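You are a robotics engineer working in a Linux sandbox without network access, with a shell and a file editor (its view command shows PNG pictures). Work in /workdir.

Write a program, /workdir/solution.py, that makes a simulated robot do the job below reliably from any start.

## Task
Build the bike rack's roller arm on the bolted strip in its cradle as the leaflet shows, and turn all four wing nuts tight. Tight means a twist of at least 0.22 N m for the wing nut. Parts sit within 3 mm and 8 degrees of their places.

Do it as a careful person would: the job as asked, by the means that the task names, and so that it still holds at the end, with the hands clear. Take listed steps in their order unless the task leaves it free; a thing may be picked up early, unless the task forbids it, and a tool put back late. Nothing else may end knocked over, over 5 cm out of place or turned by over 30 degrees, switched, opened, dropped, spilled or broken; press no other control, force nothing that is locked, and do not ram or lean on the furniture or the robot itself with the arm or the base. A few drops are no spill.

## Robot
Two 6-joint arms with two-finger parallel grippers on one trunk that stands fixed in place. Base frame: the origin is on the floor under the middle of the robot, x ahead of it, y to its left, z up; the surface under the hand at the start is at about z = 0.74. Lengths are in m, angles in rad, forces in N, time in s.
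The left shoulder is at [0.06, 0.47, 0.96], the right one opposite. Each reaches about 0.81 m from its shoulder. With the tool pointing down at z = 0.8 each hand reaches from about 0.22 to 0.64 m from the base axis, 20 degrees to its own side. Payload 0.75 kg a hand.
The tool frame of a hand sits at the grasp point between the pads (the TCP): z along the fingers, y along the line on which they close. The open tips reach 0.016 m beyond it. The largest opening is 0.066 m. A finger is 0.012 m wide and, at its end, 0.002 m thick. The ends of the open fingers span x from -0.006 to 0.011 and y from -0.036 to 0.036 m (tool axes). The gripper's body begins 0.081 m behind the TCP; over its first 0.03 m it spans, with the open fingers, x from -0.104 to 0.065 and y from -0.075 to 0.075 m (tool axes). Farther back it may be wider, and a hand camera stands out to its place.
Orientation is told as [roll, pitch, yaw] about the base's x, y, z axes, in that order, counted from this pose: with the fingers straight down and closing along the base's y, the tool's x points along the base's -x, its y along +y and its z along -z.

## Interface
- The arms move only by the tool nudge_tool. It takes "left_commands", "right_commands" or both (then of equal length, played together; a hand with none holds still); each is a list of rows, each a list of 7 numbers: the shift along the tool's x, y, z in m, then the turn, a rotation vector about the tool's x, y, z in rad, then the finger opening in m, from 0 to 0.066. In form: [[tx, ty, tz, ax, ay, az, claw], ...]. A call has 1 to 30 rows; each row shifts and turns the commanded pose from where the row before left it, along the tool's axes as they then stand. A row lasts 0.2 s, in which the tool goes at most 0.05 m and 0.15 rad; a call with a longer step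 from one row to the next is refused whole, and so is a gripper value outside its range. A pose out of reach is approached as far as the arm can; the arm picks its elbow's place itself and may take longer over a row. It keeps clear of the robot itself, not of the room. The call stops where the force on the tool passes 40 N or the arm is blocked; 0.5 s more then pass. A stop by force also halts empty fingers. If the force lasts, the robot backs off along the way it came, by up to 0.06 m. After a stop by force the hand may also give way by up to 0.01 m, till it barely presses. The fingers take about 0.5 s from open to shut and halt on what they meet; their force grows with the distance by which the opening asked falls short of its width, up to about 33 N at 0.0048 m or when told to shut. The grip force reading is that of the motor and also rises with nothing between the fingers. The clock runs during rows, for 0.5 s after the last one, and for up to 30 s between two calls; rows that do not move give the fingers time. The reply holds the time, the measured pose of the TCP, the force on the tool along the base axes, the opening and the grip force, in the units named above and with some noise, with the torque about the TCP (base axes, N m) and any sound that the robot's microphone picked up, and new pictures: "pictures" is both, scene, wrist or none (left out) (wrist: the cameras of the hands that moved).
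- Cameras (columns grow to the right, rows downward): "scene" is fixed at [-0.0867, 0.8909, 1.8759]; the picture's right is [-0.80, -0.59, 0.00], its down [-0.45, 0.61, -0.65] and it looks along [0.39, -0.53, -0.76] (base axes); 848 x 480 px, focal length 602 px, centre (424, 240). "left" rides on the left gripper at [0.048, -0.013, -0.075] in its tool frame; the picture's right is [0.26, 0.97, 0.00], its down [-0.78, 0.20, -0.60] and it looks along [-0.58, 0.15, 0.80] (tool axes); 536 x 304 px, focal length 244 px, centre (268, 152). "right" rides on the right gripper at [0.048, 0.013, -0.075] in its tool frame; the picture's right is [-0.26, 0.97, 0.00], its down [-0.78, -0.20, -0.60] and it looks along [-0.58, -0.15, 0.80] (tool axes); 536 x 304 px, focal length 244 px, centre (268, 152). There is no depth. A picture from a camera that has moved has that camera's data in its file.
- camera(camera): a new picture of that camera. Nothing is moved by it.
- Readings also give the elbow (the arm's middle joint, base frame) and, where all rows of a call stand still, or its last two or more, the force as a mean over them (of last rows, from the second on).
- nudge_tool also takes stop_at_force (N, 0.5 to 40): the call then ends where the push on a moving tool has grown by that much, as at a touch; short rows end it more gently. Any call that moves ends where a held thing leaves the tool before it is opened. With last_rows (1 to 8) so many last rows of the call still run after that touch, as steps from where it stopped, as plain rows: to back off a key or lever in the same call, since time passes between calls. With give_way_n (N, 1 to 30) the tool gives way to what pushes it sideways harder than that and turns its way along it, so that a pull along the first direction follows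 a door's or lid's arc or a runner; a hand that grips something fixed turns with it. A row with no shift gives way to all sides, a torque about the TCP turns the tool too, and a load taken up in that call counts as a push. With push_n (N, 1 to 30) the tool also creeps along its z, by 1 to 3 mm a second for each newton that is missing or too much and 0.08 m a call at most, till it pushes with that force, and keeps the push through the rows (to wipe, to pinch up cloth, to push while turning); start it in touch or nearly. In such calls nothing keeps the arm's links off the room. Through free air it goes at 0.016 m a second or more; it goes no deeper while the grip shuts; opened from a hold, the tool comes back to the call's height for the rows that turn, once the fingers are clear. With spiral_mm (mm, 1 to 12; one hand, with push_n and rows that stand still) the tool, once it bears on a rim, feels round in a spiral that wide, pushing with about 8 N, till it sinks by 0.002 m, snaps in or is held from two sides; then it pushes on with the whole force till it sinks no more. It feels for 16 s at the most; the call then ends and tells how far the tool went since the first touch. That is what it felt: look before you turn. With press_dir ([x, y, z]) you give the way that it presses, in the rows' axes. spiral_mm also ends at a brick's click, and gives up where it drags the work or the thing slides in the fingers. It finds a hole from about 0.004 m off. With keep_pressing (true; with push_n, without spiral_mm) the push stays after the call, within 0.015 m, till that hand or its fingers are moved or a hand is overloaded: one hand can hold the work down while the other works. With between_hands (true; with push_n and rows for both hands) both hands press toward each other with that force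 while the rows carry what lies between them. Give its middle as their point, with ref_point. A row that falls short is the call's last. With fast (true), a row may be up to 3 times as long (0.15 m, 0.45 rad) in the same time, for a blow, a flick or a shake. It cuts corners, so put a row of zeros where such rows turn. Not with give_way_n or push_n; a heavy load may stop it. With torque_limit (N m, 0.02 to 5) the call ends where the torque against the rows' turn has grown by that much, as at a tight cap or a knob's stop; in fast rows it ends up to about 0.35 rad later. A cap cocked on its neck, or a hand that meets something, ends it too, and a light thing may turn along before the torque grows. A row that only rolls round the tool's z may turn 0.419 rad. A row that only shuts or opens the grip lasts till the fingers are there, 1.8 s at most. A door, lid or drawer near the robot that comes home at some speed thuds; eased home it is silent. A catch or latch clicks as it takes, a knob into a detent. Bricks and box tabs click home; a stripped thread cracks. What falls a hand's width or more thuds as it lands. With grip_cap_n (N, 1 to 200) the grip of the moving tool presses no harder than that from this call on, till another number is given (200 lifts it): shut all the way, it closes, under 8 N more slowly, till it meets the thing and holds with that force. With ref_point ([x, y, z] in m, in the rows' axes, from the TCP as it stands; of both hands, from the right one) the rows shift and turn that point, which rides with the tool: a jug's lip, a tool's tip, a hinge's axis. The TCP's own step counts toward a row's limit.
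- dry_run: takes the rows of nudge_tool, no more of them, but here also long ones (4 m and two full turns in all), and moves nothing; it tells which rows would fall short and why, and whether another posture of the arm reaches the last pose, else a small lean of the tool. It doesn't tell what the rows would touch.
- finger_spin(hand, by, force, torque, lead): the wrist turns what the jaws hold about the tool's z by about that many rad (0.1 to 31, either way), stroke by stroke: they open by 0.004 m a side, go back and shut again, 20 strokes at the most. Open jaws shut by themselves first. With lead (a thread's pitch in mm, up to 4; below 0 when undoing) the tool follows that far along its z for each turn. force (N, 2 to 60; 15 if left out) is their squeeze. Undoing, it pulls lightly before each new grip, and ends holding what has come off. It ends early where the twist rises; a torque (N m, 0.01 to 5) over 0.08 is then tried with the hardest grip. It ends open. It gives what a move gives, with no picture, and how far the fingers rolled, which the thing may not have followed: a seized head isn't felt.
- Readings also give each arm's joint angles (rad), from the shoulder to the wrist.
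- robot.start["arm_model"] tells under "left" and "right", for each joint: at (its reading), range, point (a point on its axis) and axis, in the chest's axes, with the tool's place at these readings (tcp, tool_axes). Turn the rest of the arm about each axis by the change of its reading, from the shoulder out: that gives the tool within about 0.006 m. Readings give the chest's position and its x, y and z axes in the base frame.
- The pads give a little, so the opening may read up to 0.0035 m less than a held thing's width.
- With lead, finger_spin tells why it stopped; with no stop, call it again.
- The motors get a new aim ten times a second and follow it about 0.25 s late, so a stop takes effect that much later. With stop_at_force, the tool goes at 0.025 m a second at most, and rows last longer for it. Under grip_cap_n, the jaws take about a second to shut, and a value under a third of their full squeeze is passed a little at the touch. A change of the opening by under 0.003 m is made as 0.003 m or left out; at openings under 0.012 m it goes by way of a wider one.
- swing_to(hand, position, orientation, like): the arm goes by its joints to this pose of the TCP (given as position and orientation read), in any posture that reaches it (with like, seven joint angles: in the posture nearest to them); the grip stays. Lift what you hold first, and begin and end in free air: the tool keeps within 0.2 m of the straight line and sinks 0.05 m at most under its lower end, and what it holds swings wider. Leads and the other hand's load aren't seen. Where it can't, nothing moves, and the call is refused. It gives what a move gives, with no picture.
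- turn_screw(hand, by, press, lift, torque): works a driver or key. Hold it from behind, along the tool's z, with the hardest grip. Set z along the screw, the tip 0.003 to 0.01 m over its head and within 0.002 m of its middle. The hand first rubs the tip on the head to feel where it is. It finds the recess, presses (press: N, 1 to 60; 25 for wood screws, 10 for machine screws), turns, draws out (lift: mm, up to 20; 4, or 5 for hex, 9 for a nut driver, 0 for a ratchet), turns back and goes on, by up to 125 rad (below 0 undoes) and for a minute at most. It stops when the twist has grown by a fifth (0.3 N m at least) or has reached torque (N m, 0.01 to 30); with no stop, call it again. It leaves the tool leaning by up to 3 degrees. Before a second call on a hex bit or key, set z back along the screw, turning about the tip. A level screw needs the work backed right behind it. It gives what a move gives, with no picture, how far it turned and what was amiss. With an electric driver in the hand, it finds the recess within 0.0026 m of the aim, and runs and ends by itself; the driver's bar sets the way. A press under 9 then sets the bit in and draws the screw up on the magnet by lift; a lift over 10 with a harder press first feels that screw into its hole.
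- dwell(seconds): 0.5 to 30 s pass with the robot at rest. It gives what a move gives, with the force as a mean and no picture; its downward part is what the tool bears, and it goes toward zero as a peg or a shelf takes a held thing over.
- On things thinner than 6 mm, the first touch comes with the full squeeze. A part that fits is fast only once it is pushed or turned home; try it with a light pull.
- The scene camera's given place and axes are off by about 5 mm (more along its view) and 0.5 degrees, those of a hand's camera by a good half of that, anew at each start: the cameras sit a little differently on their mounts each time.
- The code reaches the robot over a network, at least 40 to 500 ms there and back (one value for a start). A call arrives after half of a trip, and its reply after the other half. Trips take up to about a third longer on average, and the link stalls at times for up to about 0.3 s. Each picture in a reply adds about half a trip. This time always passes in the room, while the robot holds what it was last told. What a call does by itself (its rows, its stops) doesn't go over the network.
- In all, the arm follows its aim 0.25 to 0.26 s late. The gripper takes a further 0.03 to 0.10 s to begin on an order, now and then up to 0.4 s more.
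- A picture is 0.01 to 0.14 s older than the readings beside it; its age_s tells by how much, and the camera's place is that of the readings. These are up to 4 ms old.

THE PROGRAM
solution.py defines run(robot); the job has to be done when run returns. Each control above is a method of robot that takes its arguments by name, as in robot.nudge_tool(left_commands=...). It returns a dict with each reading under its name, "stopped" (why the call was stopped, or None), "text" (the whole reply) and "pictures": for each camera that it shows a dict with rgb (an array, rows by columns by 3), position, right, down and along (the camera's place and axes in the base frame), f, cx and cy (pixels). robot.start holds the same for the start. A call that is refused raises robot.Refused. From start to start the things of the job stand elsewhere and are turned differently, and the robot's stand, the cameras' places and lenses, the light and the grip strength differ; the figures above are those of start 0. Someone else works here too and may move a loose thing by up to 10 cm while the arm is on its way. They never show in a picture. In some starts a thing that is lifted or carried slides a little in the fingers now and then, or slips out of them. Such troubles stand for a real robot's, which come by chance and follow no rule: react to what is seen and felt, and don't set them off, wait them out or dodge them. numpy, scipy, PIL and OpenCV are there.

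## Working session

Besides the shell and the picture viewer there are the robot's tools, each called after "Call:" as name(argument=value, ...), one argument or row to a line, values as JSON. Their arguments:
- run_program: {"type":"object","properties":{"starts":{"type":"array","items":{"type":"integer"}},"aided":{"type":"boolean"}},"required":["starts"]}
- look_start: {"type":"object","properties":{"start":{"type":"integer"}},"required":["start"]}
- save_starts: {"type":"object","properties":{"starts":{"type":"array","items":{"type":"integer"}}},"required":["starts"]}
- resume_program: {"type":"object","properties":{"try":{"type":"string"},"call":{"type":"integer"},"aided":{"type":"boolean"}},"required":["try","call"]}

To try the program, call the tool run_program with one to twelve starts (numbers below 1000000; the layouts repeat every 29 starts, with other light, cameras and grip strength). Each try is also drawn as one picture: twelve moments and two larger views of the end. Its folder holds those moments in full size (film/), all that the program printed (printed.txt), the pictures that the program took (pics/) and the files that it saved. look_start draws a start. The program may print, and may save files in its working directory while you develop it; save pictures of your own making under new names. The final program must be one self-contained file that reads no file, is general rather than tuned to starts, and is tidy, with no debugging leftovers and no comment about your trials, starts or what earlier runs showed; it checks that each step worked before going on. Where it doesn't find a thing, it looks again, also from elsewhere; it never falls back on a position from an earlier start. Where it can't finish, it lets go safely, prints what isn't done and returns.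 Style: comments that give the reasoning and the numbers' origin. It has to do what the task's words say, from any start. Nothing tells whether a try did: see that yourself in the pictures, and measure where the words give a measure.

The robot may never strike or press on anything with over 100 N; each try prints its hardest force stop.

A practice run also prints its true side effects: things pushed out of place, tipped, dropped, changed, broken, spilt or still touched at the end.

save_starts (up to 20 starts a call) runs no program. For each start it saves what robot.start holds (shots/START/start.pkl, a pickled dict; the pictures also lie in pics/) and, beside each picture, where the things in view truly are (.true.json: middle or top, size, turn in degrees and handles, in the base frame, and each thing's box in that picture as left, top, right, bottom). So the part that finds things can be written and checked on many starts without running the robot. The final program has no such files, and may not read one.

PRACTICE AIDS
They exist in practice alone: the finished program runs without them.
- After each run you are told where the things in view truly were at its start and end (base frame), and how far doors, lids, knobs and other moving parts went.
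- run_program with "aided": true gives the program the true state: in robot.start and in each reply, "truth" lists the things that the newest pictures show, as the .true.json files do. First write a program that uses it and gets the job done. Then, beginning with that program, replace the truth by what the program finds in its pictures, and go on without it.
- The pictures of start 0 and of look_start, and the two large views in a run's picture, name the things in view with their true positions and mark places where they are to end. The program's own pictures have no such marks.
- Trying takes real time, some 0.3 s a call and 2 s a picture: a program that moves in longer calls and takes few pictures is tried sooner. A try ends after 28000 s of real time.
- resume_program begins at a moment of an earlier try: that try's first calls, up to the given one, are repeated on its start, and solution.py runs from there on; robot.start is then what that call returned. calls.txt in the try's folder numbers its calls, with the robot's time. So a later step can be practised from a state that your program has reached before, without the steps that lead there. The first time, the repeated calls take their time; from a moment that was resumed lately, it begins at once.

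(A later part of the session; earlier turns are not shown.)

```bash
cd /workdir && ls -la . src exp && cat src/01_base.py src/02_arm.py
```

```text
.:
total 49244
drwxr-xr-x  8 agent agent     4096 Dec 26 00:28 .
drwxr-xr-x 22 root  root      4096 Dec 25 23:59 ..
-rw-r--r--  1 agent agent 12578104 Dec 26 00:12 cams_left.pkl
-rw-r--r--  1 agent agent 12578254 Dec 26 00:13 cams_right.pkl
-rw-r--r--  1 agent agent     4111 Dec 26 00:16 dev.py
drwxr-xr-x  2 agent agent     4096 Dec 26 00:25 exp
-rw-r--r--  1 agent agent 25159824 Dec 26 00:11 fit1.pkl
-rw-r--r--  1 agent agent     1007 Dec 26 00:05 mont.py
-rw-r--r--  1 agent agent     1132 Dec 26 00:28 off.py
drwxr-xr-x  2 agent agent     4096 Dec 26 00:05 pics
drwxr-xr-x  9 agent agent     4096 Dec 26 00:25 runs
drwxr-xr-x 31 agent agent     4096 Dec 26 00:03 shots
-rw-r--r--  1 agent agent    15478 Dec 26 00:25 solution.py
drwxr-xr-x  2 agent agent     4096 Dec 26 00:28 src
drwxr-xr-x  3 agent agent     4096 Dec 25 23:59 start0
-rw-r--r--  1 agent agent     3114 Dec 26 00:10 t1.py
-rw-r--r--  1 agent agent     4247 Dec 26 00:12 t2.py
-rw-r--r--  1 agent agent      952 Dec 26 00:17 t3.py
-rw-r--r--  1 agent agent     1260 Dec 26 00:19 t4.py
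-rw-r--r--  1 agent agent     2238 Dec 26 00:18 t5.py
-rw-r--r--  1 agent agent      755 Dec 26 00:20 t6.py
-rw-r--r--  1 agent agent      802 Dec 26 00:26 t7.py
-rw-r--r--  1 agent agent      965 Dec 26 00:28 t8.py

exp:
total 28
drwxr-xr-x 2 agent agent 4096 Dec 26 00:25 .
drwxr-xr-x 8 agent agent 4096 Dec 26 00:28 ..
-rw-r--r-- 1 agent agent 1903 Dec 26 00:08 base.py
-rw-r--r-- 1 agent agent 1231 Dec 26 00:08 e1.py
-rw-r--r-- 1 agent agent 1137 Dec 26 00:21 e2.py
-rw-r--r-- 1 agent agent 1608 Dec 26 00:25 e3.py
-rw-r--r-- 1 agent agent  711 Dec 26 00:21 log.py

src:
total 48
drwxr-xr-x 2 agent agent  4096 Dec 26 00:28 .
drwxr-xr-x 8 agent agent  4096 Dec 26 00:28 ..
-rw-r--r-- 1 agent agent  3754 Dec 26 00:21 01_base.py
-rw-r--r-- 1 agent agent  9405 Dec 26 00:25 02_arm.py
-rw-r--r-- 1 agent agent  4783 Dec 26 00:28 03_view.py
-rw-r--r-- 1 agent agent 14640 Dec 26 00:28 04_bench.py
"""Builds the bike rack's roller arm on the bolted strip and tightens its four wing nuts."""
import cv2
import numpy as np
from scipy.optimize import least_squares, minimize
from scipy.spatial.transform import Rotation

UP = np.array([0.0, 0.0, 1.0])
TOOL_DOWN = np.diag([-1.0, 1.0, -1.0])      # the tool's axes at zero roll, pitch and yaw
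OPEN = 0.066


class Trouble(Exception):
    """A step did not work; the text says what was seen or felt."""


# ---------------------------------------------------------------- geometry

def norm(v):
    return np.linalg.norm(v, axis=-1)


def unit(v):
    v = np.asarray(v, float)
    return v / (norm(v)[..., None] + 1e-12)


def dot(a, b):
    return (np.asarray(a) * b).sum(-1)


def angle_between(a, b):
    return np.arccos(np.clip(dot(unit(a), unit(b)), -1, 1))


def wrap(angle, period=2 * np.pi):
    return (angle + period / 2) % period - period / 2


def heading(angle):
    """The level unit vector(s) at this angle from the base's x."""
    angle = np.asarray(angle, float)
    return np.stack([np.cos(angle), np.sin(angle), 0 * angle], -1)


def turn(vector):
    """Rotation matrices from rotation vectors."""
    vector = np.array(vector, float)
    return Rotation.from_rotvec(vector.reshape(-1, 3)).as_matrix().reshape(vector.shape + (3,))


def turn_vector(matrix):
    return Rotation.from_matrix(matrix.reshape(-1, 3, 3)).as_rotvec().reshape(matrix.shape[:-1])


def about(axis, angle):
    """Rotation matrices about the x (0), y (1) or z (2) axis."""
    angle = np.asarray(angle, float)
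    i, j = (axis + 1) % 3, (axis + 2) % 3
    m = np.zeros(angle.shape + (3, 3))
    m[..., axis, axis] = 1
    m[..., i, i] = m[..., j, j] = np.cos(angle)
    m[..., j, i] = np.sin(angle)
    m[..., i, j] = -np.sin(angle)
    return m


def axes(z, y):
    """Right-handed axes with this z, and y as near to the given one as can be."""
    z = unit(z)
    x = unit(np.cross(y, z))
    return np.stack(np.broadcast_arrays(x, np.cross(z, x), z), -1)


def apply(matrix, vector):
    return (matrix @ np.asarray(vector, float)[..., None])[..., 0]


class Pose:
    """A place p and axes R (columns); both may carry leading array dimensions."""

    def __init__(self, p=(0.0, 0.0, 0.0), R=np.eye(3)):
        self.p, self.R = np.array(p, float), np.array(R, float)

    def __matmul__(self, other):
        return Pose(self.p + apply(self.R, other.p), self.R @ other.R)

    def __getitem__(self, index):
        shape = np.broadcast_shapes(self.p.shape[:-1], self.R.shape[:-2])
        return Pose(np.broadcast_to(self.p, shape + (3,))[index], np.broadcast_to(self.R, shape + (3, 3))[index])

    def inv(self):
        back = np.swapaxes(self.R, -1, -2)
        return Pose(-apply(back, self.p), back)

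    def out(self, points):
        """Points given in this pose's axes, told in the parent's."""
        points = np.asarray(points, float)
        return points @ np.swapaxes(self.R, -1, -2) + (self.p[..., None, :] if self.R.ndim > 2 else self.p)

    def into(self, points):
        return (np.asarray(points, float) - self.p) @ self.R

    def shifted(self, shift):
        return Pose(self.p + shift, self.R)

    def turned(self, vector, pivot=None):
        """Turned by a rotation vector of the parent's axes about a point (its own place if none)."""
        pivot = self.p if pivot is None else np.asarray(pivot, float)
        matrix = turn(vector)
        return Pose(pivot + apply(matrix, self.p - pivot), matrix @ self.R)

    def toward(self, other, share):
        share = np.asarray(share, float)[..., None]
        return Pose(self.p + share * (other.p - self.p), turn(share * turn_vector(other.R @ self.R.T)) @ self.R)

    @property
    def z(self):
        return self.R[..., 2]


# ---------------------------------------------------------------- the arms

LINK_TO_TOOL = np.array([[0.0, 0, 1], [0, 1, 0], [-1, 0, 0]])
# Joints: azimuth, shoulder, elbow, forearm roll, wrist pitch, spin. Plans keep inside these limits:
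# the arm model's ranges less a margin, the elbow short of straight, the wrist off its singular pose.
JOINT_LOW = np.array([-2.0, -1.1, 0.52, -2.2, 0.25, -2.85])
JOINT_HIGH = np.array([2.0, 1.17, 2.85, 2.2, 2.1, 2.85])
# A joint stands still until its motor's torque passes its friction. FRICTION (N m) is a little less
# than that torque as the readings show it; the shoulder's grows with the wrist's reach (N m per m,
# sinking and rising). GIVE (rad per N m) is the lag of a joint behind its aim.
FRICTION = np.array([0.2, 0.0, 0.7, 0.06, 0.15, 0.025])
SHOULDER_FRICTION = (2.0, 4.3)
GIVE = np.array([0.004, 0.007, 0.004, 0.02, 0.012, 0.035])
# What the motors' readings don't show, with its expected size: joint offsets (6), sag of shoulder,
# elbow, forearm roll and wrist per metre of lever (4), the shoulder's place (3), and the camera's
# turn (3) and shift (3) on its mount.
ERROR_SIZE = np.array([0.03, 0.03, 0.03, 0.07, 0.07, 0.08, 0.02, 0.02, 0.08, 0.08,
                       0.002, 0.002, 0.005, 0.006, 0.006, 0.006, 0.0025, 0.0025, 0.0025])


class Arm:
    """One arm: its kinematics, its latest readings, and moves to true (calibrated) tool poses."""

    def __init__(self, robot, side):
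        self.robot, self.side = robot, side
        self.sign = 1 if side == "left" else -1
        model = robot.start["arm_model"][side]
        point = np.array(model["point"])
        self.shoulder = point[1] + robot.start["chest position"]
        upper = point[3] - point[1]
        self.upper, self.fore = norm(upper), norm(point[5] - point[3])
        self.hand = norm(model["tcp"] - point[5])
        self.bend = np.arctan2(np.copysign(norm(upper[:2]), upper[0]), upper[2]) - model["at"][1]
        self.error = np.zeros(len(ERROR_SIZE))
        self.opening = OPEN
        self.read(robot.start)
        self.mount = self.reading.inv() @ camera_pose(robot.start["pictures"][side])

    def chain(self, q):
        """The tool's pose, and each joint's axis and a point on it."""
        azimuth, lift, elbow, roll, pitch, spin = np.moveaxis(q, -1, 0)
        base = about(2, azimuth)
        fore = base @ about(1, lift + elbow - np.pi / 2)
        rolled = fore @ about(0, roll)
        hand = rolled @ about(1, pitch)
        mid = self.shoulder + self.upper * (base @ about(1, lift + self.bend))[..., 2]
        wrist = mid + self.fore * fore[..., 0]
        tool = Pose(wrist + self.hand * hand[..., 0], hand @ about(0, spin) @ LINK_TO_TOOL)
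        top = 0 * mid + self.shoulder
        return (tool, np.stack([base[..., 2], base[..., 1], base[..., 1], fore[..., 0], rolled[..., 1], hand[..., 0]], -2),
                np.stack([top, top, mid, wrist, wrist, wrist], -2))

    def forward(self, q):
        return self.chain(q)[0]

    def inverse(self, pose):
        """Joint angles with the elbow up; a pose out of reach gives a straight elbow."""
        w = pose.p - self.hand * pose.z - self.shoulder
        far, azimuth = norm(w), np.arctan2(w[..., 1], w[..., 0])
        fold = np.arccos(np.clip((far ** 2 - self.upper ** 2 - self.fore ** 2) / (2 * self.upper * self.fore), -1, 1))
        lift = (np.arctan2(norm(w[..., :2]), w[..., 2]) - self.bend
                - np.arctan2(self.fore * np.sin(fold), self.upper + self.fore * np.cos(fold)))
        elbow = fold + self.bend
        fore = about(2, azimuth) @ about(1, lift + elbow - np.pi / 2)
        m = np.swapaxes(fore, -1, -2) @ pose.R @ LINK_TO_TOOL.T
        return np.stack([azimuth, lift, elbow, np.arctan2(m[..., 1, 0], -m[..., 2, 0]),
                         np.arccos(np.clip(m[..., 0, 0], -1, 1)), np.arctan2(m[..., 0, 1], m[..., 0, 2])], -1)

    def joint_error(self, q, error):
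        tool, axis, point = self.chain(q)
        # The weight of the hand acts about 0.12 m behind the TCP.
        lever = dot(np.cross((tool.p - 0.12 * tool.z)[..., None, :] - point, -UP), axis)
        sag = lever[..., 1:5] * error[..., 6:10]
        return error[..., :6] + np.pad(sag, [(0, 0)] * (sag.ndim - 1) + [(1, 1)])

    def true_pose(self, q, error=None):
        """Where the tool really is when the motors read q."""
        error = self.error if error is None else error
        return self.forward(q + self.joint_error(q, error)).shifted(error[..., 10:13])

    def true_mount(self, error=None):
        error = self.error if error is None else error
        return Pose(self.mount.p + error[..., 16:19], self.mount.R @ turn(error[..., 13:16]))

    def motors_for(self, pose):
        q = self.inverse(pose.shifted(-self.error[10:13]))
        return q - self.joint_error(q, self.error)

    def room(self, pose):
        """How far (rad) the nearest joint is inside its limits at this pose; below 0: out of reach."""
        q = self.motors_for(pose)
        return np.minimum(q - JOINT_LOW, JOINT_HIGH - q).min(-1)

    def read(self, reply):
        get = lambda name: np.array(reply[f"{self.side}_{name}"], float)
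        self.reply = reply
        self.reading = Pose(get("position"), Rotation.from_euler("xyz", get("orientation")).as_matrix() @ TOOL_DOWN)
        self.q = self.inverse(self.reading)
        self.force, self.torque = get("force"), get("wrist_torque")
        self.width, self.squeeze = float(get("width")), float(get("grasp_force"))
        return reply

    @property
    def pose(self):
        return self.true_pose(self.q)

    def motor_torques(self):
        """The torque left in each motor beyond the weight: the force reading belongs to the three
        joints that carry the wrist, the torque reading to the wrist's own."""
        _, axis, point = self.chain(self.q)
        return np.r_[np.cross(axis[:3], point[3] - point[:3]) @ self.force, axis[3:] @ self.torque]

    def aims(self, path):
        """Aims for a path of motor angles: each joint is led by what its friction takes up."""
        held, lead, last, out = self.motor_torques(), np.zeros(6), self.q, []
        for q in path:
            way, friction = np.sign(q - last), FRICTION.copy()
            reach = norm(self.chain(q)[2][3, :2] - self.shoulder[:2])
            friction[1] = reach * SHOULDER_FRICTION[int(way[1] < 0)]
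            moves = np.abs(q - last) > 0.001
            lead = np.where(moves, way * GIVE * np.maximum(friction + way * held, 0), lead)
            last = np.where(moves, q, last)
            out.append(q + lead)
        return self.forward(np.array(out))

    def rows_to(self, aims):
        rows, last = [], self.reading
        for k in range(len(aims.p)):
            step = last.inv() @ aims[k]
            count = int(max(norm(step.p) / 0.048, norm(turn_vector(step.R)) / 0.145)) + 1
            for i in range(count):
                small = Pose().toward(step, i / count).inv() @ Pose().toward(step, (i + 1) / count)
                rows.append([*small.p, *turn_vector(small.R), self.opening])
            last = aims[k]
        return rows

    def still(self, count):
        return [[0.0] * 6 + [self.opening]] * count

    def send(self, rows, **options):
        """Plays rows, 30 to a call, and tells why they stopped (None if they ran to their end)."""
        for k in range(0, len(rows), 30):
            part = [[float(v) for v in row] for row in rows[k:k + 30]]
            self.read(self.robot.nudge_tool(**{self.side + "_commands": part}, **options))
            if self.reply["stopped"]:
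                break
        return self.reply["stopped"]

    def line_path(self, goal, step):
        here = self.pose
        count = int(max(norm(goal.p - here.p) / step, norm(turn_vector(goal.R @ here.R.T)) / 0.11)) + 1
        return self.motors_for(here.toward(goal, np.arange(1, count + 1) / count))

    def line(self, goal, step=0.025, rest=0, **options):
        """A straight move of the tool, `step` metres to a row."""
        return self.send(self.rows_to(self.aims(self.line_path(goal, step))) + self.still(rest), **options)

    def joint_path(self, start, end):
        dense = self.forward(start + np.linspace(0, 1, 11)[:, None] * (end - start))
        span = max(norm(np.diff(dense.p, axis=0)).max() / 0.04,
                   norm(turn_vector(dense.R[1:] @ np.swapaxes(dense.R[:-1], 1, 2))).max() / 0.13)
        count = int(10 * span) + 1
        return start + np.arange(1, count + 1)[:, None] / count * (end - start)

    def swing(self, goal):
        """A move straight in the joints, which never runs into a joint's limit on the way."""
        return self.send(self.rows_to(self.aims(self.joint_path(self.q, self.motors_for(goal)))))

    def settle(self, goal, tolerance=0.0007, tries=7):
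        """Creeps up on a pose until the readings agree with it; tells what error is left."""
        for _ in range(tries):
            here = self.pose
            off = max(norm(goal.p - here.p), 0.1 * norm(turn_vector(goal.R @ here.R.T)))
            if off < tolerance:
                break
            self.line(goal, rest=2)
        return off

    def grip(self, opening, **options):
        self.opening = float(np.clip(opening, 0, OPEN))
        return self.send(self.still(1), **options)


def camera_pose(picture):
    return Pose(picture["position"], axes(picture["along"], picture["down"]))
```

```bash
cd /workdir && cat src/03_view.py src/04_bench.py
```

```text
# ---------------------------------------------------------------- pictures

def finger_hulls(width):
    """Two convex bodies for each finger (blade and knuckle) in the tool's axes, as the hand camera shows them."""
    blade = [[0.007, 0.0, 0.018], [-0.0035, 0.0, 0.018], [0.007, 0.003, 0.018], [-0.0035, 0.003, 0.018],
             [0.019, 0.006, -0.04], [0.019, 0.028, -0.04], [0.019, 0.009, -0.07], [0.019, 0.028, -0.07],
             [-0.035, 0.009, -0.07], [-0.035, 0.03, -0.07]]
    ring = np.arange(12) * np.pi / 6
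    knuckle = [[0.0145 + 0.0122 * np.cos(a), y, -0.05 + 0.0122 * np.sin(a)] for a in ring for y in (0.007, 0.033)]
    knuckle += [[0.018, 0.007, -0.08], [0.018, 0.033, -0.08]]
    return [(np.array(body) + [0, width / 2, 0]) * [1, side, 1] for side in (1, -1) for body in (blade, knuckle)]


def sample(image, uv, outside=0.0):
    """An image's values between its pixels."""
    uv = np.asarray(uv, np.float32)
    flat = uv.reshape(-1, 2)
    rows = -(-len(flat) // 1024)
    grid = np.full((max(rows, 1) * 1024, 2), -9, np.float32)
    grid[:len(flat)] = np.clip(flat, -9, 9999)
    got = cv2.remap(image, grid.reshape(-1, 1024, 2), None, cv2.INTER_LINEAR,
                    borderMode=cv2.BORDER_CONSTANT, borderValue=(outside,) * 4)
    return got.reshape((-1,) + image.shape[2:])[:len(flat)].reshape(uv.shape[:-1] + image.shape[2:])


def blur(image, sigma):
    return cv2.GaussianBlur(image.astype(np.float32), (0, 0), sigma)


def ramp(x, low, high):
    return np.clip((x - low) / (high - low), 0, 1)


def grown(mask, pixels):
    size = 2 * pixels + 1
    return cv2.dilate(mask.astype(np.uint8), cv2.getStructuringElement(cv2.MORPH_ELLIPSE, (size, size))) > 0


class View:
    """A hand camera's picture with the arm's readings beside it."""

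    def __init__(self, arm, picture):
        self.arm, self.width = arm, arm.width
        self.q = arm.inverse(camera_pose(picture) @ arm.mount.inv())
        self.rgb = np.asarray(picture["rgb"])[..., :3]
        self.f = picture["f"]
        self.centre = np.array([picture["cx"], picture["cy"]]) - 0.5
        self.play = np.zeros(6)         # this picture's own small turn and shift of the tool (joint play)
        self.update()
        self.free = self.fingerless()
        self.blue, self.green, self.light = self.tints()

    def update(self):
        self.tool = self.arm.true_pose(self.q).turned(self.play[:3]).shifted(self.play[3:])
        self.camera = self.tool @ self.arm.true_mount()

    def project(self, points, camera=None):
        local = (camera or self.camera).into(points)
        return self.centre + self.f * local[..., :2] / np.maximum(local[..., 2:], 1e-4)

    def rays(self, uv):
        uv = np.asarray(uv, float)
        return np.concatenate([(uv - self.centre) / self.f, np.ones(uv.shape[:-1] + (1,))], -1) @ self.camera.R.T

    def at_height(self, uv, z):
        ray = self.rays(uv)
        return self.camera.p + ray * (z - self.camera.p[2]) / np.minimum(ray[..., 2:], -1e-3)

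    def outline(self, points):
        """The mask of a convex body."""
        mask = np.zeros(self.rgb.shape[:2], np.uint8)
        points = np.asarray(points)
        points = points[self.camera.into(points)[:, 2] > 0.004]
        if len(points) > 2:
            hull = cv2.convexHull(np.round(np.clip(self.project(points), -9e3, 9e3) * 8).astype(np.int32))
            cv2.fillConvexPoly(mask, hull, 1, cv2.LINE_8, 3)
        return mask > 0

    def fingerless(self):
        """1 where no finger can be in the way; the margin covers the camera's play on its mount."""
        fingers = np.any([self.outline(self.tool.out(hull)) for hull in finger_hulls(self.width)], 0)
        dark = blur(self.rgb[..., 1], 1.0) < 0.45 * np.median(self.rgb[..., 1][~fingers])
        return (~grown(grown(fingers, 2) | (grown(fingers, 12) & dark), 2)).astype(np.float32)

    def tints(self):
        """Log colour ratios against the table's wood, which takes out exposure and colour cast."""
        log = np.log(blur(self.rgb, 0.8) + 3)
        blue, green, light = log[..., 2] - log[..., 0], log[..., 1] - log[..., 0], log[..., 1]
        wood = (self.free > 0) & (blue > -1.3) & (blue < -0.45) & (green > -0.5) & (light > 3.5)
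        if wood.sum() < 200:
            wood = self.free > 0
        wood &= blue < np.percentile(blue[wood], 25) + 0.15
        blue, green, light = (x - np.median(x[wood]) for x in (blue, green, light))
        # Along the table's own grain and shading, green rises by 0.42 of blue.
        return blue, green - 0.42 * blue, light

    def slate(self):
        return ramp(self.blue, 0.45, 0.75) * ramp(-self.light, -0.35, -0.15)

    def pale(self):
        return ramp(self.light, 0.1, 0.3) * ramp(self.green, 0.0, 0.04) * ramp(-self.blue, -0.65, -0.5)


# ---------------------------------------------------------------- the bench and the calibration

# Sizes as measured in pictures. Heights count from a table at 0.74; its true height goes into the
# calibration. Each fixture has its own axes, y along the strips.
TABLE, BOARD_TOP, STRIP_TOP, BOLT_TOP = 0.74, 0.749, 0.779, 0.879
STRIP = np.array([0.0381, 0.5334, 0.015])
BOLT_Y = np.array([0.2415, 0.0, -0.07, -0.2415])
CRADLE, SPARE, LEFT_BOARD, RIGHT_BOARD = range(4)          # SPARE: the top strip on its rest
PEGS = np.array([[x, y, 0.763] for x in (-0.105, -0.035, 0.035, 0.105) for y in (-0.033, 0.033)])


def block(fixture, kind, x, y, size_x, size_y, foot, top):
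    return fixture, kind, np.array([x, y, (foot + top) / 2]), np.array([size_x, size_y, top - foot]) / 2


BLOCKS = ([block(CRADLE, "strip", 0, 0, *STRIP[:2], 0.764, STRIP_TOP),
           block(CRADLE, "plate", 0, 0, 0.075, 0.58, TABLE, 0.752),
           block(SPARE, "strip", 0, 0, *STRIP[:2], 0.761, 0.776),
           block(SPARE, "stop", 0, 0, 0.05, 0.3, TABLE, 0.746),
           block(LEFT_BOARD, "plate", 0, 0, 0.28, 0.125, TABLE, BOARD_TOP),
           block(RIGHT_BOARD, "plate", 0, 0, 0.28, 0.125, TABLE, BOARD_TOP)]
          + [block(CRADLE, "stop", 0, y, 0.05, 0.016, 0.752, 0.78) for y in (-0.276, 0.276)]
          + [block(CRADLE, "stop", x, y, 0.014, 0.05, 0.752, 0.78) for x in (-0.027, 0.027) for y in (-0.165, 0.165)]
          + [block(SPARE, "stop", 0, y, 0.044, 0.02, 0.746, 0.761) for y in (-0.135, 0.135)]
          + [block(CRADLE, "bolt", 0, y, 0.008, 0.008, STRIP_TOP, BOLT_TOP) for y in BOLT_Y])
PLAY_SIZE = np.array([0.002, 0.002, 0.002, 0.0006, 0.0006, 0.0008])


def rim(half, spacing):
    """Points round a box's top, with the level normal that points outward."""
    points, normals = [], []
    for k in (0, 1):
        count = max(2, int(2 * half[1 - k] / spacing))
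        for side in (-1, 1):
            normal = side * np.eye(3)[k]
            along = ((np.arange(count) + 0.5) / count * 2 - 1)[:, None] * np.eye(3)[1 - k]
            points.append((normal + along + UP) * half)
            normals.append(np.tile(normal, (count, 1)))
    return np.vstack(points), np.vstack(normals)


def find_edges(view, image, points, normals, alongs, reach):
    """Seeks, within `reach` pixels across each model edge, where the image falls fastest on the way out.
    Gives the pixels found, the picture's normals there, and the steps relative to the bright side (0: not seen)."""
    uv = view.project(points)
    tangent = unit(view.project(points + 1e-4 * alongs) - uv)
    across = tangent[:, ::-1] * [1, -1]
    across *= np.sign(dot(view.project(points + 1e-4 * normals) - uv, across))[:, None]
    offsets = np.arange(-reach - 1, reach + 1.01, 0.5)
    line = uv[:, None] + across[:, None] * offsets[:, None]
    profile = sum(sample(image, line + k * tangent[:, None]) for k in (-1, 0, 1))
    fall = (profile[:, :-4] - profile[:, 4:]) / (np.abs(profile).max(1, keepdims=True) + 3)
    best = fall.argmax(1)
    inner = np.clip(best, 1, fall.shape[1] - 2)
    a, b, c = (fall[np.arange(len(fall)), inner + k] for k in (-1, 0, 1))
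    offset = offsets[inner + 2] + 0.25 * np.clip((a - c) / (a - 2 * b + c - 1e-9), -1, 1)
    seen = (best == inner) & (sample(view.free, line).min(1) > 0.99)
    return uv + across * offset[:, None], across, b * seen


def best_rectangle(evidence, step, size, yaws):
    """The place (in cells) and yaw at which a rectangle holds the most evidence, with the least just outside."""
    reach = int((norm(size) / 2 + 0.02) / step)
    cells = np.stack(np.meshgrid(*[np.arange(-reach, reach + 1) * step] * 2, indexing="ij"), -1)
    best = (-np.inf, None, None)
    for yaw in yaws:
        beyond = (np.abs(cells @ about(2, yaw)[:2, :2]) - np.array(size) / 2).max(-1)
        kernel = np.where(beyond < 0, 1.0, np.where(beyond < 0.016, -0.5, 0.0)).astype(np.float32)
        score = cv2.filter2D(evidence, -1, kernel / (beyond < 0).sum(), borderType=cv2.BORDER_CONSTANT)
        if score.max() > best[0]:
            best = (score.max(), np.array(np.unravel_index(score.argmax(), score.shape)), yaw)
    return best


class Bench:
    """Where the fixtures stand, found together with the arms' errors from the fixtures' edges."""

    def __init__(self, arms):
        self.arms = arms
        self.places = np.zeros((4, 3))                  # x, y and yaw of each fixture
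        self.bleed = np.zeros((len(arms), 2))           # pixels by which pale and slate edges seem to lie outward
        self.blocks = list(BLOCKS)

    def frame(self, fixture):
        x, y, yaw = self.places[fixture]
        return Pose((x, y, 0), about(2, yaw))

    def bolt(self, index, z=BOLT_TOP):
        return self.frame(CRADLE).out([0, BOLT_Y[index], z])

    def first_hit(self, eye, points):
        """The share of the way from the eye to each point at which a fixture is met (inf: none)."""
        hit = np.full(len(points), np.inf)
        for fixture, _, centre, half in self.blocks:
            frame = self.frame(fixture)
            start = frame.into(eye) - centre
            way = frame.into(points) - centre - start + 1e-12
            a, b = (-half - start) / way, (half - start) / way
            enter, leave = np.minimum(a, b).max(1), np.maximum(a, b).min(1)
            hit = np.where((enter < leave) & (enter > 0), np.minimum(hit, enter), hit)
        return hit

    def edges(self, view, reach, fixtures):
        """Measures the strips' tops against their darker ground, and the slate plates' outlines against the table."""
        found = []
        eye = view.camera.p
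        for fixture, kind, centre, half in self.blocks:
            if fixture not in fixtures or kind not in ("strip", "plate"):
                continue
            frame = self.frame(fixture)
            local, normal = rim(half, 0.005)
            local, normal = local + centre, normal @ frame.R.T
            if kind == "plate":             # where its side faces the camera, the outline is the plate's foot
                local[dot(eye - frame.out(local), normal) > 0, 2] = TABLE
            points = frame.out(local)
            clear = (self.first_hit(eye, points + 0.002 * normal) > (0.995 if kind == "strip" else 1.0)) \
                & (self.first_hit(eye, points) > 0.995) & (norm(points - eye) < 0.6)
            if kind == "plate":
                ground = eye + (points + 0.002 * normal - eye) * ((TABLE - eye[2]) / (points[:, 2:] - eye[2]))
                clear &= self.first_hit(eye, ground) > 1
            if not clear.any():
                continue
            local, normal, points = local[clear], normal[clear], points[clear]
            image = blur(view.rgb[..., 2], 0.7) if kind == "strip" else -blur(view.rgb[..., 0], 0.7)
            uv, across, step = find_edges(view, image, points, normal, np.cross(normal, UP), reach)
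            inside, outside = uv - 2.5 * across, uv + 2.5 * across
            if kind == "strip":
                good = sample(view.light, inside) > sample(view.light, outside) + 0.1
                good &= sample(view.green, inside) > 0
            else:
                good = (sample(view.blue, inside) > 0.35) & (sample(view.blue, outside) < 0.35)
            good &= step > 0.08
            count = good.sum()
            found.append(np.c_[np.full(count, fixture), np.full(count, kind == "plate"), local[good], uv[good], across[good]])
        return np.vstack(found) if found else np.zeros((0, 9))

    def misfit(self, view, edges):
        """Each edge's error in pixels, and its slopes against the view's play and the shared unknowns."""
        fixture, slate = edges[:, 0].astype(int), edges[:, 1].astype(int)
        arm, index, count = view.arm, self.arms.index(view.arm), len(ERROR_SIZE)
        lever = apply(about(2, self.places[fixture, 2]), edges[:, 2:5])
        points = lever + self.places[fixture] * [1, 1, 0]
        across, local = edges[:, 7:], view.camera.into(points)
        error = dot(view.project(points) - edges[:, 5:7], across) + self.bleed[index, slate]
        slope = (np.c_[across, -dot(across, local[:, :2]) / local[:, 2]] * view.f / local[:, 2:]) @ view.camera.R.T
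        by_play = -np.c_[np.cross(points - view.tool.p, slope), slope]
        trial = arm.error + np.vstack([np.zeros(count), 1e-6 * np.eye(count)])
        cameras = arm.true_pose(view.q, trial) @ arm.true_mount(trial)
        twist = np.c_[turn_vector(cameras.R[1:] @ cameras.R[0].T), cameras.p[1:] - cameras.p[0]] / 1e-6
        shared = np.zeros((len(edges), len(self.arms) * (count + 2) + 12))
        rows, first = np.arange(len(edges)), index * (count + 2)
        shared[:, first:first + count] = -np.c_[np.cross(points - view.camera.p, slope), slope] @ twist.T
        shared[rows, first + count + slate] = 1
        for k, column in enumerate([slope[:, 0], slope[:, 1], np.cross(lever, slope)[:, 2]]):
            shared[rows, 3 * fixture + k - 12] = column
        return error, by_play, shared

    def adjust(self, views, reaches, fixtures=range(4), arms=True, moved=range(4)):
        """Robust least squares over the edges, sought anew within each reach. It fits each view's play,
        the places of the fixtures in `moved` and, with `arms`, the arms' errors. Gives the share of edges that fit."""
        count = len(ERROR_SIZE)
        prior = np.r_[np.tile(np.r_[ERROR_SIZE, 0.5, 0.5], len(self.arms)), np.tile([0.05, 0.05, 0.2], 4)] ** -2.0
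        free = np.r_[np.full(len(prior) - 12, arms), np.repeat([k in moved for k in range(4)], 3)]
        for reach in reaches:
            found = [self.edges(view, reach, fixtures) for view in views]
            for _ in range(3):
                now = np.r_[np.c_[[arm.error for arm in self.arms], self.bleed].ravel(), np.zeros(12)]
                matrix, pull, kept, errors = np.diag(prior), -prior * now, [], []
                for view, edges in zip(views, found):
                    error, by_play, shared = self.misfit(view, edges)
                    # Neighbouring edge points err alike, so each counts as no better than 0.8 pixel.
                    scale = max(0.5, reach / 4)
                    weight = 1 / (1 + (error / scale) ** 2) / max(0.8, scale) ** 2
                    own = np.linalg.inv(by_play.T * weight @ by_play + np.diag(PLAY_SIZE ** -2))
                    own_pull = -by_play.T @ (weight * error) - view.play / PLAY_SIZE ** 2
                    link = shared.T * weight @ by_play
                    matrix += shared.T * weight @ shared - link @ own @ link.T
                    pull += -shared.T @ (weight * error) - link @ own @ own_pull
                    kept.append((own, own_pull, link))
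                    errors.append(error)
                step = np.zeros(len(prior))
                step[free] = np.linalg.solve(matrix[np.ix_(free, free)], pull[free])
                self.places += step[-12:].reshape(4, 3)
                for k, (arm, change) in enumerate(zip(self.arms, step[:-12].reshape(-1, count + 2))):
                    arm.error = arm.error + change[:count]
                    self.bleed[k] += change[count:]
                for view, (own, own_pull, link) in zip(views, kept):
                    view.play = view.play + own @ (own_pull - link.T @ step)
                    view.update()
        errors = np.concatenate(errors)
        return (np.abs(errors) < 0.8).sum() / max(len(errors), 1)

    @staticmethod
    def rough_wrist(arm, views):
        """A first guess at the wrist's three offsets: those at which all views put the slate plates in one place."""
        grid = np.stack(np.meshgrid(np.arange(0.24, 0.72, 0.008), arm.sign * np.arange(-0.2, 0.7, 0.008), 0.75), -1).reshape(-1, 3)
        for sigma in (8, 3):
            layers = [np.dstack([blur(v.slate() * v.free, sigma) / (blur(v.free, sigma) + 1e-3), v.free]) for v in views]

            def discord(offsets):
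                arm.error[3:6] = offsets
                for view in views:
                    view.update()
                value, weight = np.array([sample(layer, v.project(grid)) for v, layer in zip(views, layers)]).T
                mean = (value * weight).sum(1, keepdims=True) / (weight.sum(1, keepdims=True) + 1e-6)
                pairs = weight * (weight.sum(1, keepdims=True) > 1.5)
                return (pairs * (value - mean) ** 2).sum() / ((pairs * value ** 2).sum() + 1e-6)

            start = arm.error[3:6].copy()
            discord(minimize(discord, start, method="Nelder-Mead",
                             options=dict(initial_simplex=start + sigma / 160 * np.eye(4, 3), xatol=1e-3, fatol=1e-4)).x)

    def locate(self, views):
        """Finds the fixtures in a map of the table pieced together from the views."""
        step, corner = 0.004, np.array([0.15, -0.85])
        cells = np.stack(np.meshgrid(np.arange(180), np.arange(425), indexing="ij"), -1) * step + corner

        def mosaic(tint, z):
            points = np.dstack([cells, np.full(cells.shape[:2], z)])
            total = weights = 0
            for view in views:
                uv = view.project(points)
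                weight = sample(view.free, uv) * (0.4 / norm(points - view.camera.p)) ** 4
                total, weights = total + weight * sample(tint(view), uv), weights + weight
            return (total / (weights + 0.02)).astype(np.float32)

        def take(evidence, size, yaws):
            score, cell, yaw = best_rectangle(evidence, step, size, yaws)
            if score < 0.2:
                raise Trouble("a strip or a peg board is not to be seen")
            place = np.r_[cell * step + corner, yaw]
            return place, (np.abs((cells - place[:2]) @ about(2, yaw)[:2, :2]) - np.array(size) / 2).max(-1)

        pale, slate = mosaic(View.pale, 0.778), mosaic(View.slate, 0.75)
        strips = []
        for _ in range(2):
            place, beyond = take(pale, STRIP[:2], np.arange(-0.4, 0.41, 0.015))
            strips.append((slate[(beyond > 0) & (beyond < 0.02)].mean(), place, beyond))
            pale[beyond < 0.015] = 0
        strips.sort(key=lambda strip: -strip[0])        # the bolted strip has its cradle all round it
        for fixture, (_, place, beyond) in zip((CRADLE, SPARE), strips):
            self.places[fixture] = place
            slate[beyond < 0.025] = 0
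        for fixture, side in ((LEFT_BOARD, 1), (RIGHT_BOARD, -1)):
            own_side = side * (cells[..., 1] - self.places[CRADLE, 1]) > 0.1
            self.places[fixture] = take(slate * own_side, (0.28, 0.125), np.arange(-0.6, 0.61, 0.03))[0]
```

```bash
cd /workdir && cat exp/log.py exp/e3.py off.py t8.py mont.py
```

```text
import pickle, time, traceback
np.set_printoptions(precision=4, suppress=True, linewidth=200)
class Logged:
    def __init__(s, robot):
        s.r = robot; s.start = robot.start; s.Refused = robot.Refused; s.log = [('start', {}, robot.start)]
    def __getattr__(s, name):
        def call(**kw):
            r = getattr(s.r, name)(**kw); s.log.append((name, kw, r)); return r
        return call
    def dump(s): pickle.dump(s.log, open('log.pkl', 'wb'))
def run(robot):
    robot = Logged(robot)
    try: main(robot)
    except Exception: traceback.print_exc(); print(traceback.format_exc())
    finally: robot.dump()
def truth(reply, name): return [t for t in reply.get('truth', []) if t['name'] == name]
def look_pose(a,T,head,dist,tilt0):
    ray=a.mount.R@unit([0,(70-152)/243.9,1])
    for tilt in np.arange(tilt0,0.9,0.05):
        best=None
        for extra in np.arange(0,0.7,0.05):
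            out=heading(np.arctan2(*(T-a.shoulder)[1::-1]))
            R=turn(np.cross(out,UP)*extra)@about(2,head)@about(1,-tilt)@TOOL_DOWN
            P=Pose(T-dist*R@ray-R@a.mount.p,R)
            if a.room(P)>0.02 and P.p[2]>0.925: return P
        break
def main(robot):
    B=truth(robot.start,'bolted strip'); T=truth(robot.start,'top strip')[0]['centre']
    arms=[Arm(robot,s) for s in('left','right')]
    for a in arms: a.swing(Pose((0.25,0.45*a.sign,1.05),TOOL_DOWN))
    r=robot.camera(camera='scene'); B=B or truth(r,'bolted strip'); xc,yc,_=B[0]['centre']
    for a in arms:
        s=a.sign; a.read(a.robot.log[-2][2])
        for x,y,h,lean in((.3,.22,0,0),(.42,.22,0,0),(.46,.42,0,.2),(.33,.48,-.9,0),(.45,.45,-1.57,0),(.40,.2,1.2,0)):
            a.swing(Pose((x,y*s,1.05),about(2,h*s)@about(1,-lean)@TOOL_DOWN)); a.send(a.still(1),pictures='wrist')
        V=[((xc-.025+dx,yc+s*.39),0,0) for dx in(-.17,-.085,0,.085,.17)]+[((xc+dx,yc+s*dy),-s*1.5,0) for dx,dy in((.05,.48),(-.03,.38),(-.05,.27))]+[((xc+.03,yc+s*.4),s*1.2,0),((xc-.1,yc+s*.36),s*1.0,.2),((xc+.02,yc+s*.22),0,-.15),((xc+.03,yc+s*.16),-s*.8,.1),((xc+.02,yc+s*.03),-s*.4,.2)]
        for t,h,tilt in V:
            P=look_pose(a,np.array([*t,.755]),h,0.29,tilt)
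            if P is None: print('skip',a.side,t); continue
            a.swing(P); a.send(a.still(1),pictures='wrist')
        a.swing(Pose((0.25,0.45*a.sign,1.05),TOOL_DOWN))
# offline harness: rebuilds arms and views from a log
import pickle,glob,time
for f in sorted(glob.glob('/workdir/src/0*.py')): exec(compile(open(f).read(),f,'exec'))
from dev import tile
np.set_printoptions(precision=4,suppress=True,linewidth=190)
class Fake: pass
def replay(d):
    L=pickle.load(open(d+'/log.pkl','rb')); r=Fake(); r.start=L[0][2]
    arms=[Arm(r,s) for s in('left','right')]; V=[]; T={}
    for i,(n,kw,rep) in enumerate(L):
        if 'left_position' in rep:
            for a in arms: a.read(rep)
        for t in rep.get('truth',[]): T[(t['name'],tuple(t['centre']))]=t
        for a in arms:
            if i and a.side in rep.get('pictures',{}):
                v=View(a,rep['pictures'][a.side]); v.call=i; v.truth=rep.get('truth'); V.append(v)
    return L,arms,V,list(T.values())
def wire(im,v,P,col=(255,0,255),s=1,closed=True):
    if (v.camera.into(P)[:,2]<.01).any(): return
    cv2.polylines(im,[np.round(((v.project(P)+.5)*s-.5)*16).astype(np.int32)],closed,col,1,cv2.LINE_AA,4)
def dots(im,uv,col=(255,0,255),s=1):
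    for u in uv: cv2.circle(im,tuple(np.round((u+.5)*s-.5).astype(int)),0,col,-1)
from off import *
import sys
for d in sys.argv[1:]:
    L,arms,V,T=replay(d); t0=time.time()
    B=Bench(arms); first=[]
    for a in arms:
        v=[x for x in V if x.arm is a][:6]; first+=v; B.rough_wrist(a,v); print('rough',np.degrees(a.error[3:6]))
    B.locate(first); print(B.places.ravel(),time.time()-t0)
    print(B.adjust(first,(10,6,3,2))); print(B.places.ravel(),time.time()-t0)
    for v in V: v.update()
    print(B.adjust(V,(5,3,2))); print(B.places.ravel(),time.time()-t0)
    print([(t['name'],t['centre'][:2],t['yaw']) for t in T if 'strip' in t['name'] or 'board' in t['name']])
    for a in arms: print(np.degrees(a.error[:6]).round(2),a.error[6:10].round(3),(a.error[10:13]*1e3).round(1),np.degrees(a.error[13:16]).round(2),(a.error[16:]*1e3).round(1))
    print(B.bleed.ravel(),'play rms',np.sqrt(np.mean([v.play**2 for v in V],0))*1000)
    pickle.dump((B.places,B.bleed,[a.error for a in arms],[v.play for v in V]),open(d+'/cal.pkl','wb'))
import sys
from PIL import Image, ImageDraw
def mont(files,out,cols=2,scale=1.0,rot=False,crop=None):
    ims=[Image.open(f).convert('RGB') for f in files]
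    if crop: ims=[i.crop(crop) for i in ims]
    if rot: ims=[i.rotate(180) for i in ims]
    ims=[i.resize((int(i.width*scale),int(i.height*scale)),Image.BICUBIC) for i in ims]
    w=max(i.width for i in ims);h=max(i.height for i in ims)
    M=Image.new('RGB',(w*cols,h*((len(ims)+cols-1)//cols)))
    for k,(i,f) in enumerate(zip(ims,files)):
        ImageDraw.Draw(i).text((2,2),f.split('/')[-1],fill=(0,255,0))
        M.paste(i,((k%cols)*w,(k//cols)*h))
    M.save(out)
if __name__=='__main__':
    import argparse
    a=argparse.ArgumentParser();a.add_argument('files',nargs='+');a.add_argument('-c',type=int,default=2);a.add_argument('-s',type=float,default=1);a.add_argument('-r',action='store_true');a.add_argument('-o',default='pics/v.png');a.add_argument('--crop',type=int,nargs=4)
    a=a.parse_args();mont(a.files,a.o,a.c,a.s,a.r,a.crop)
```

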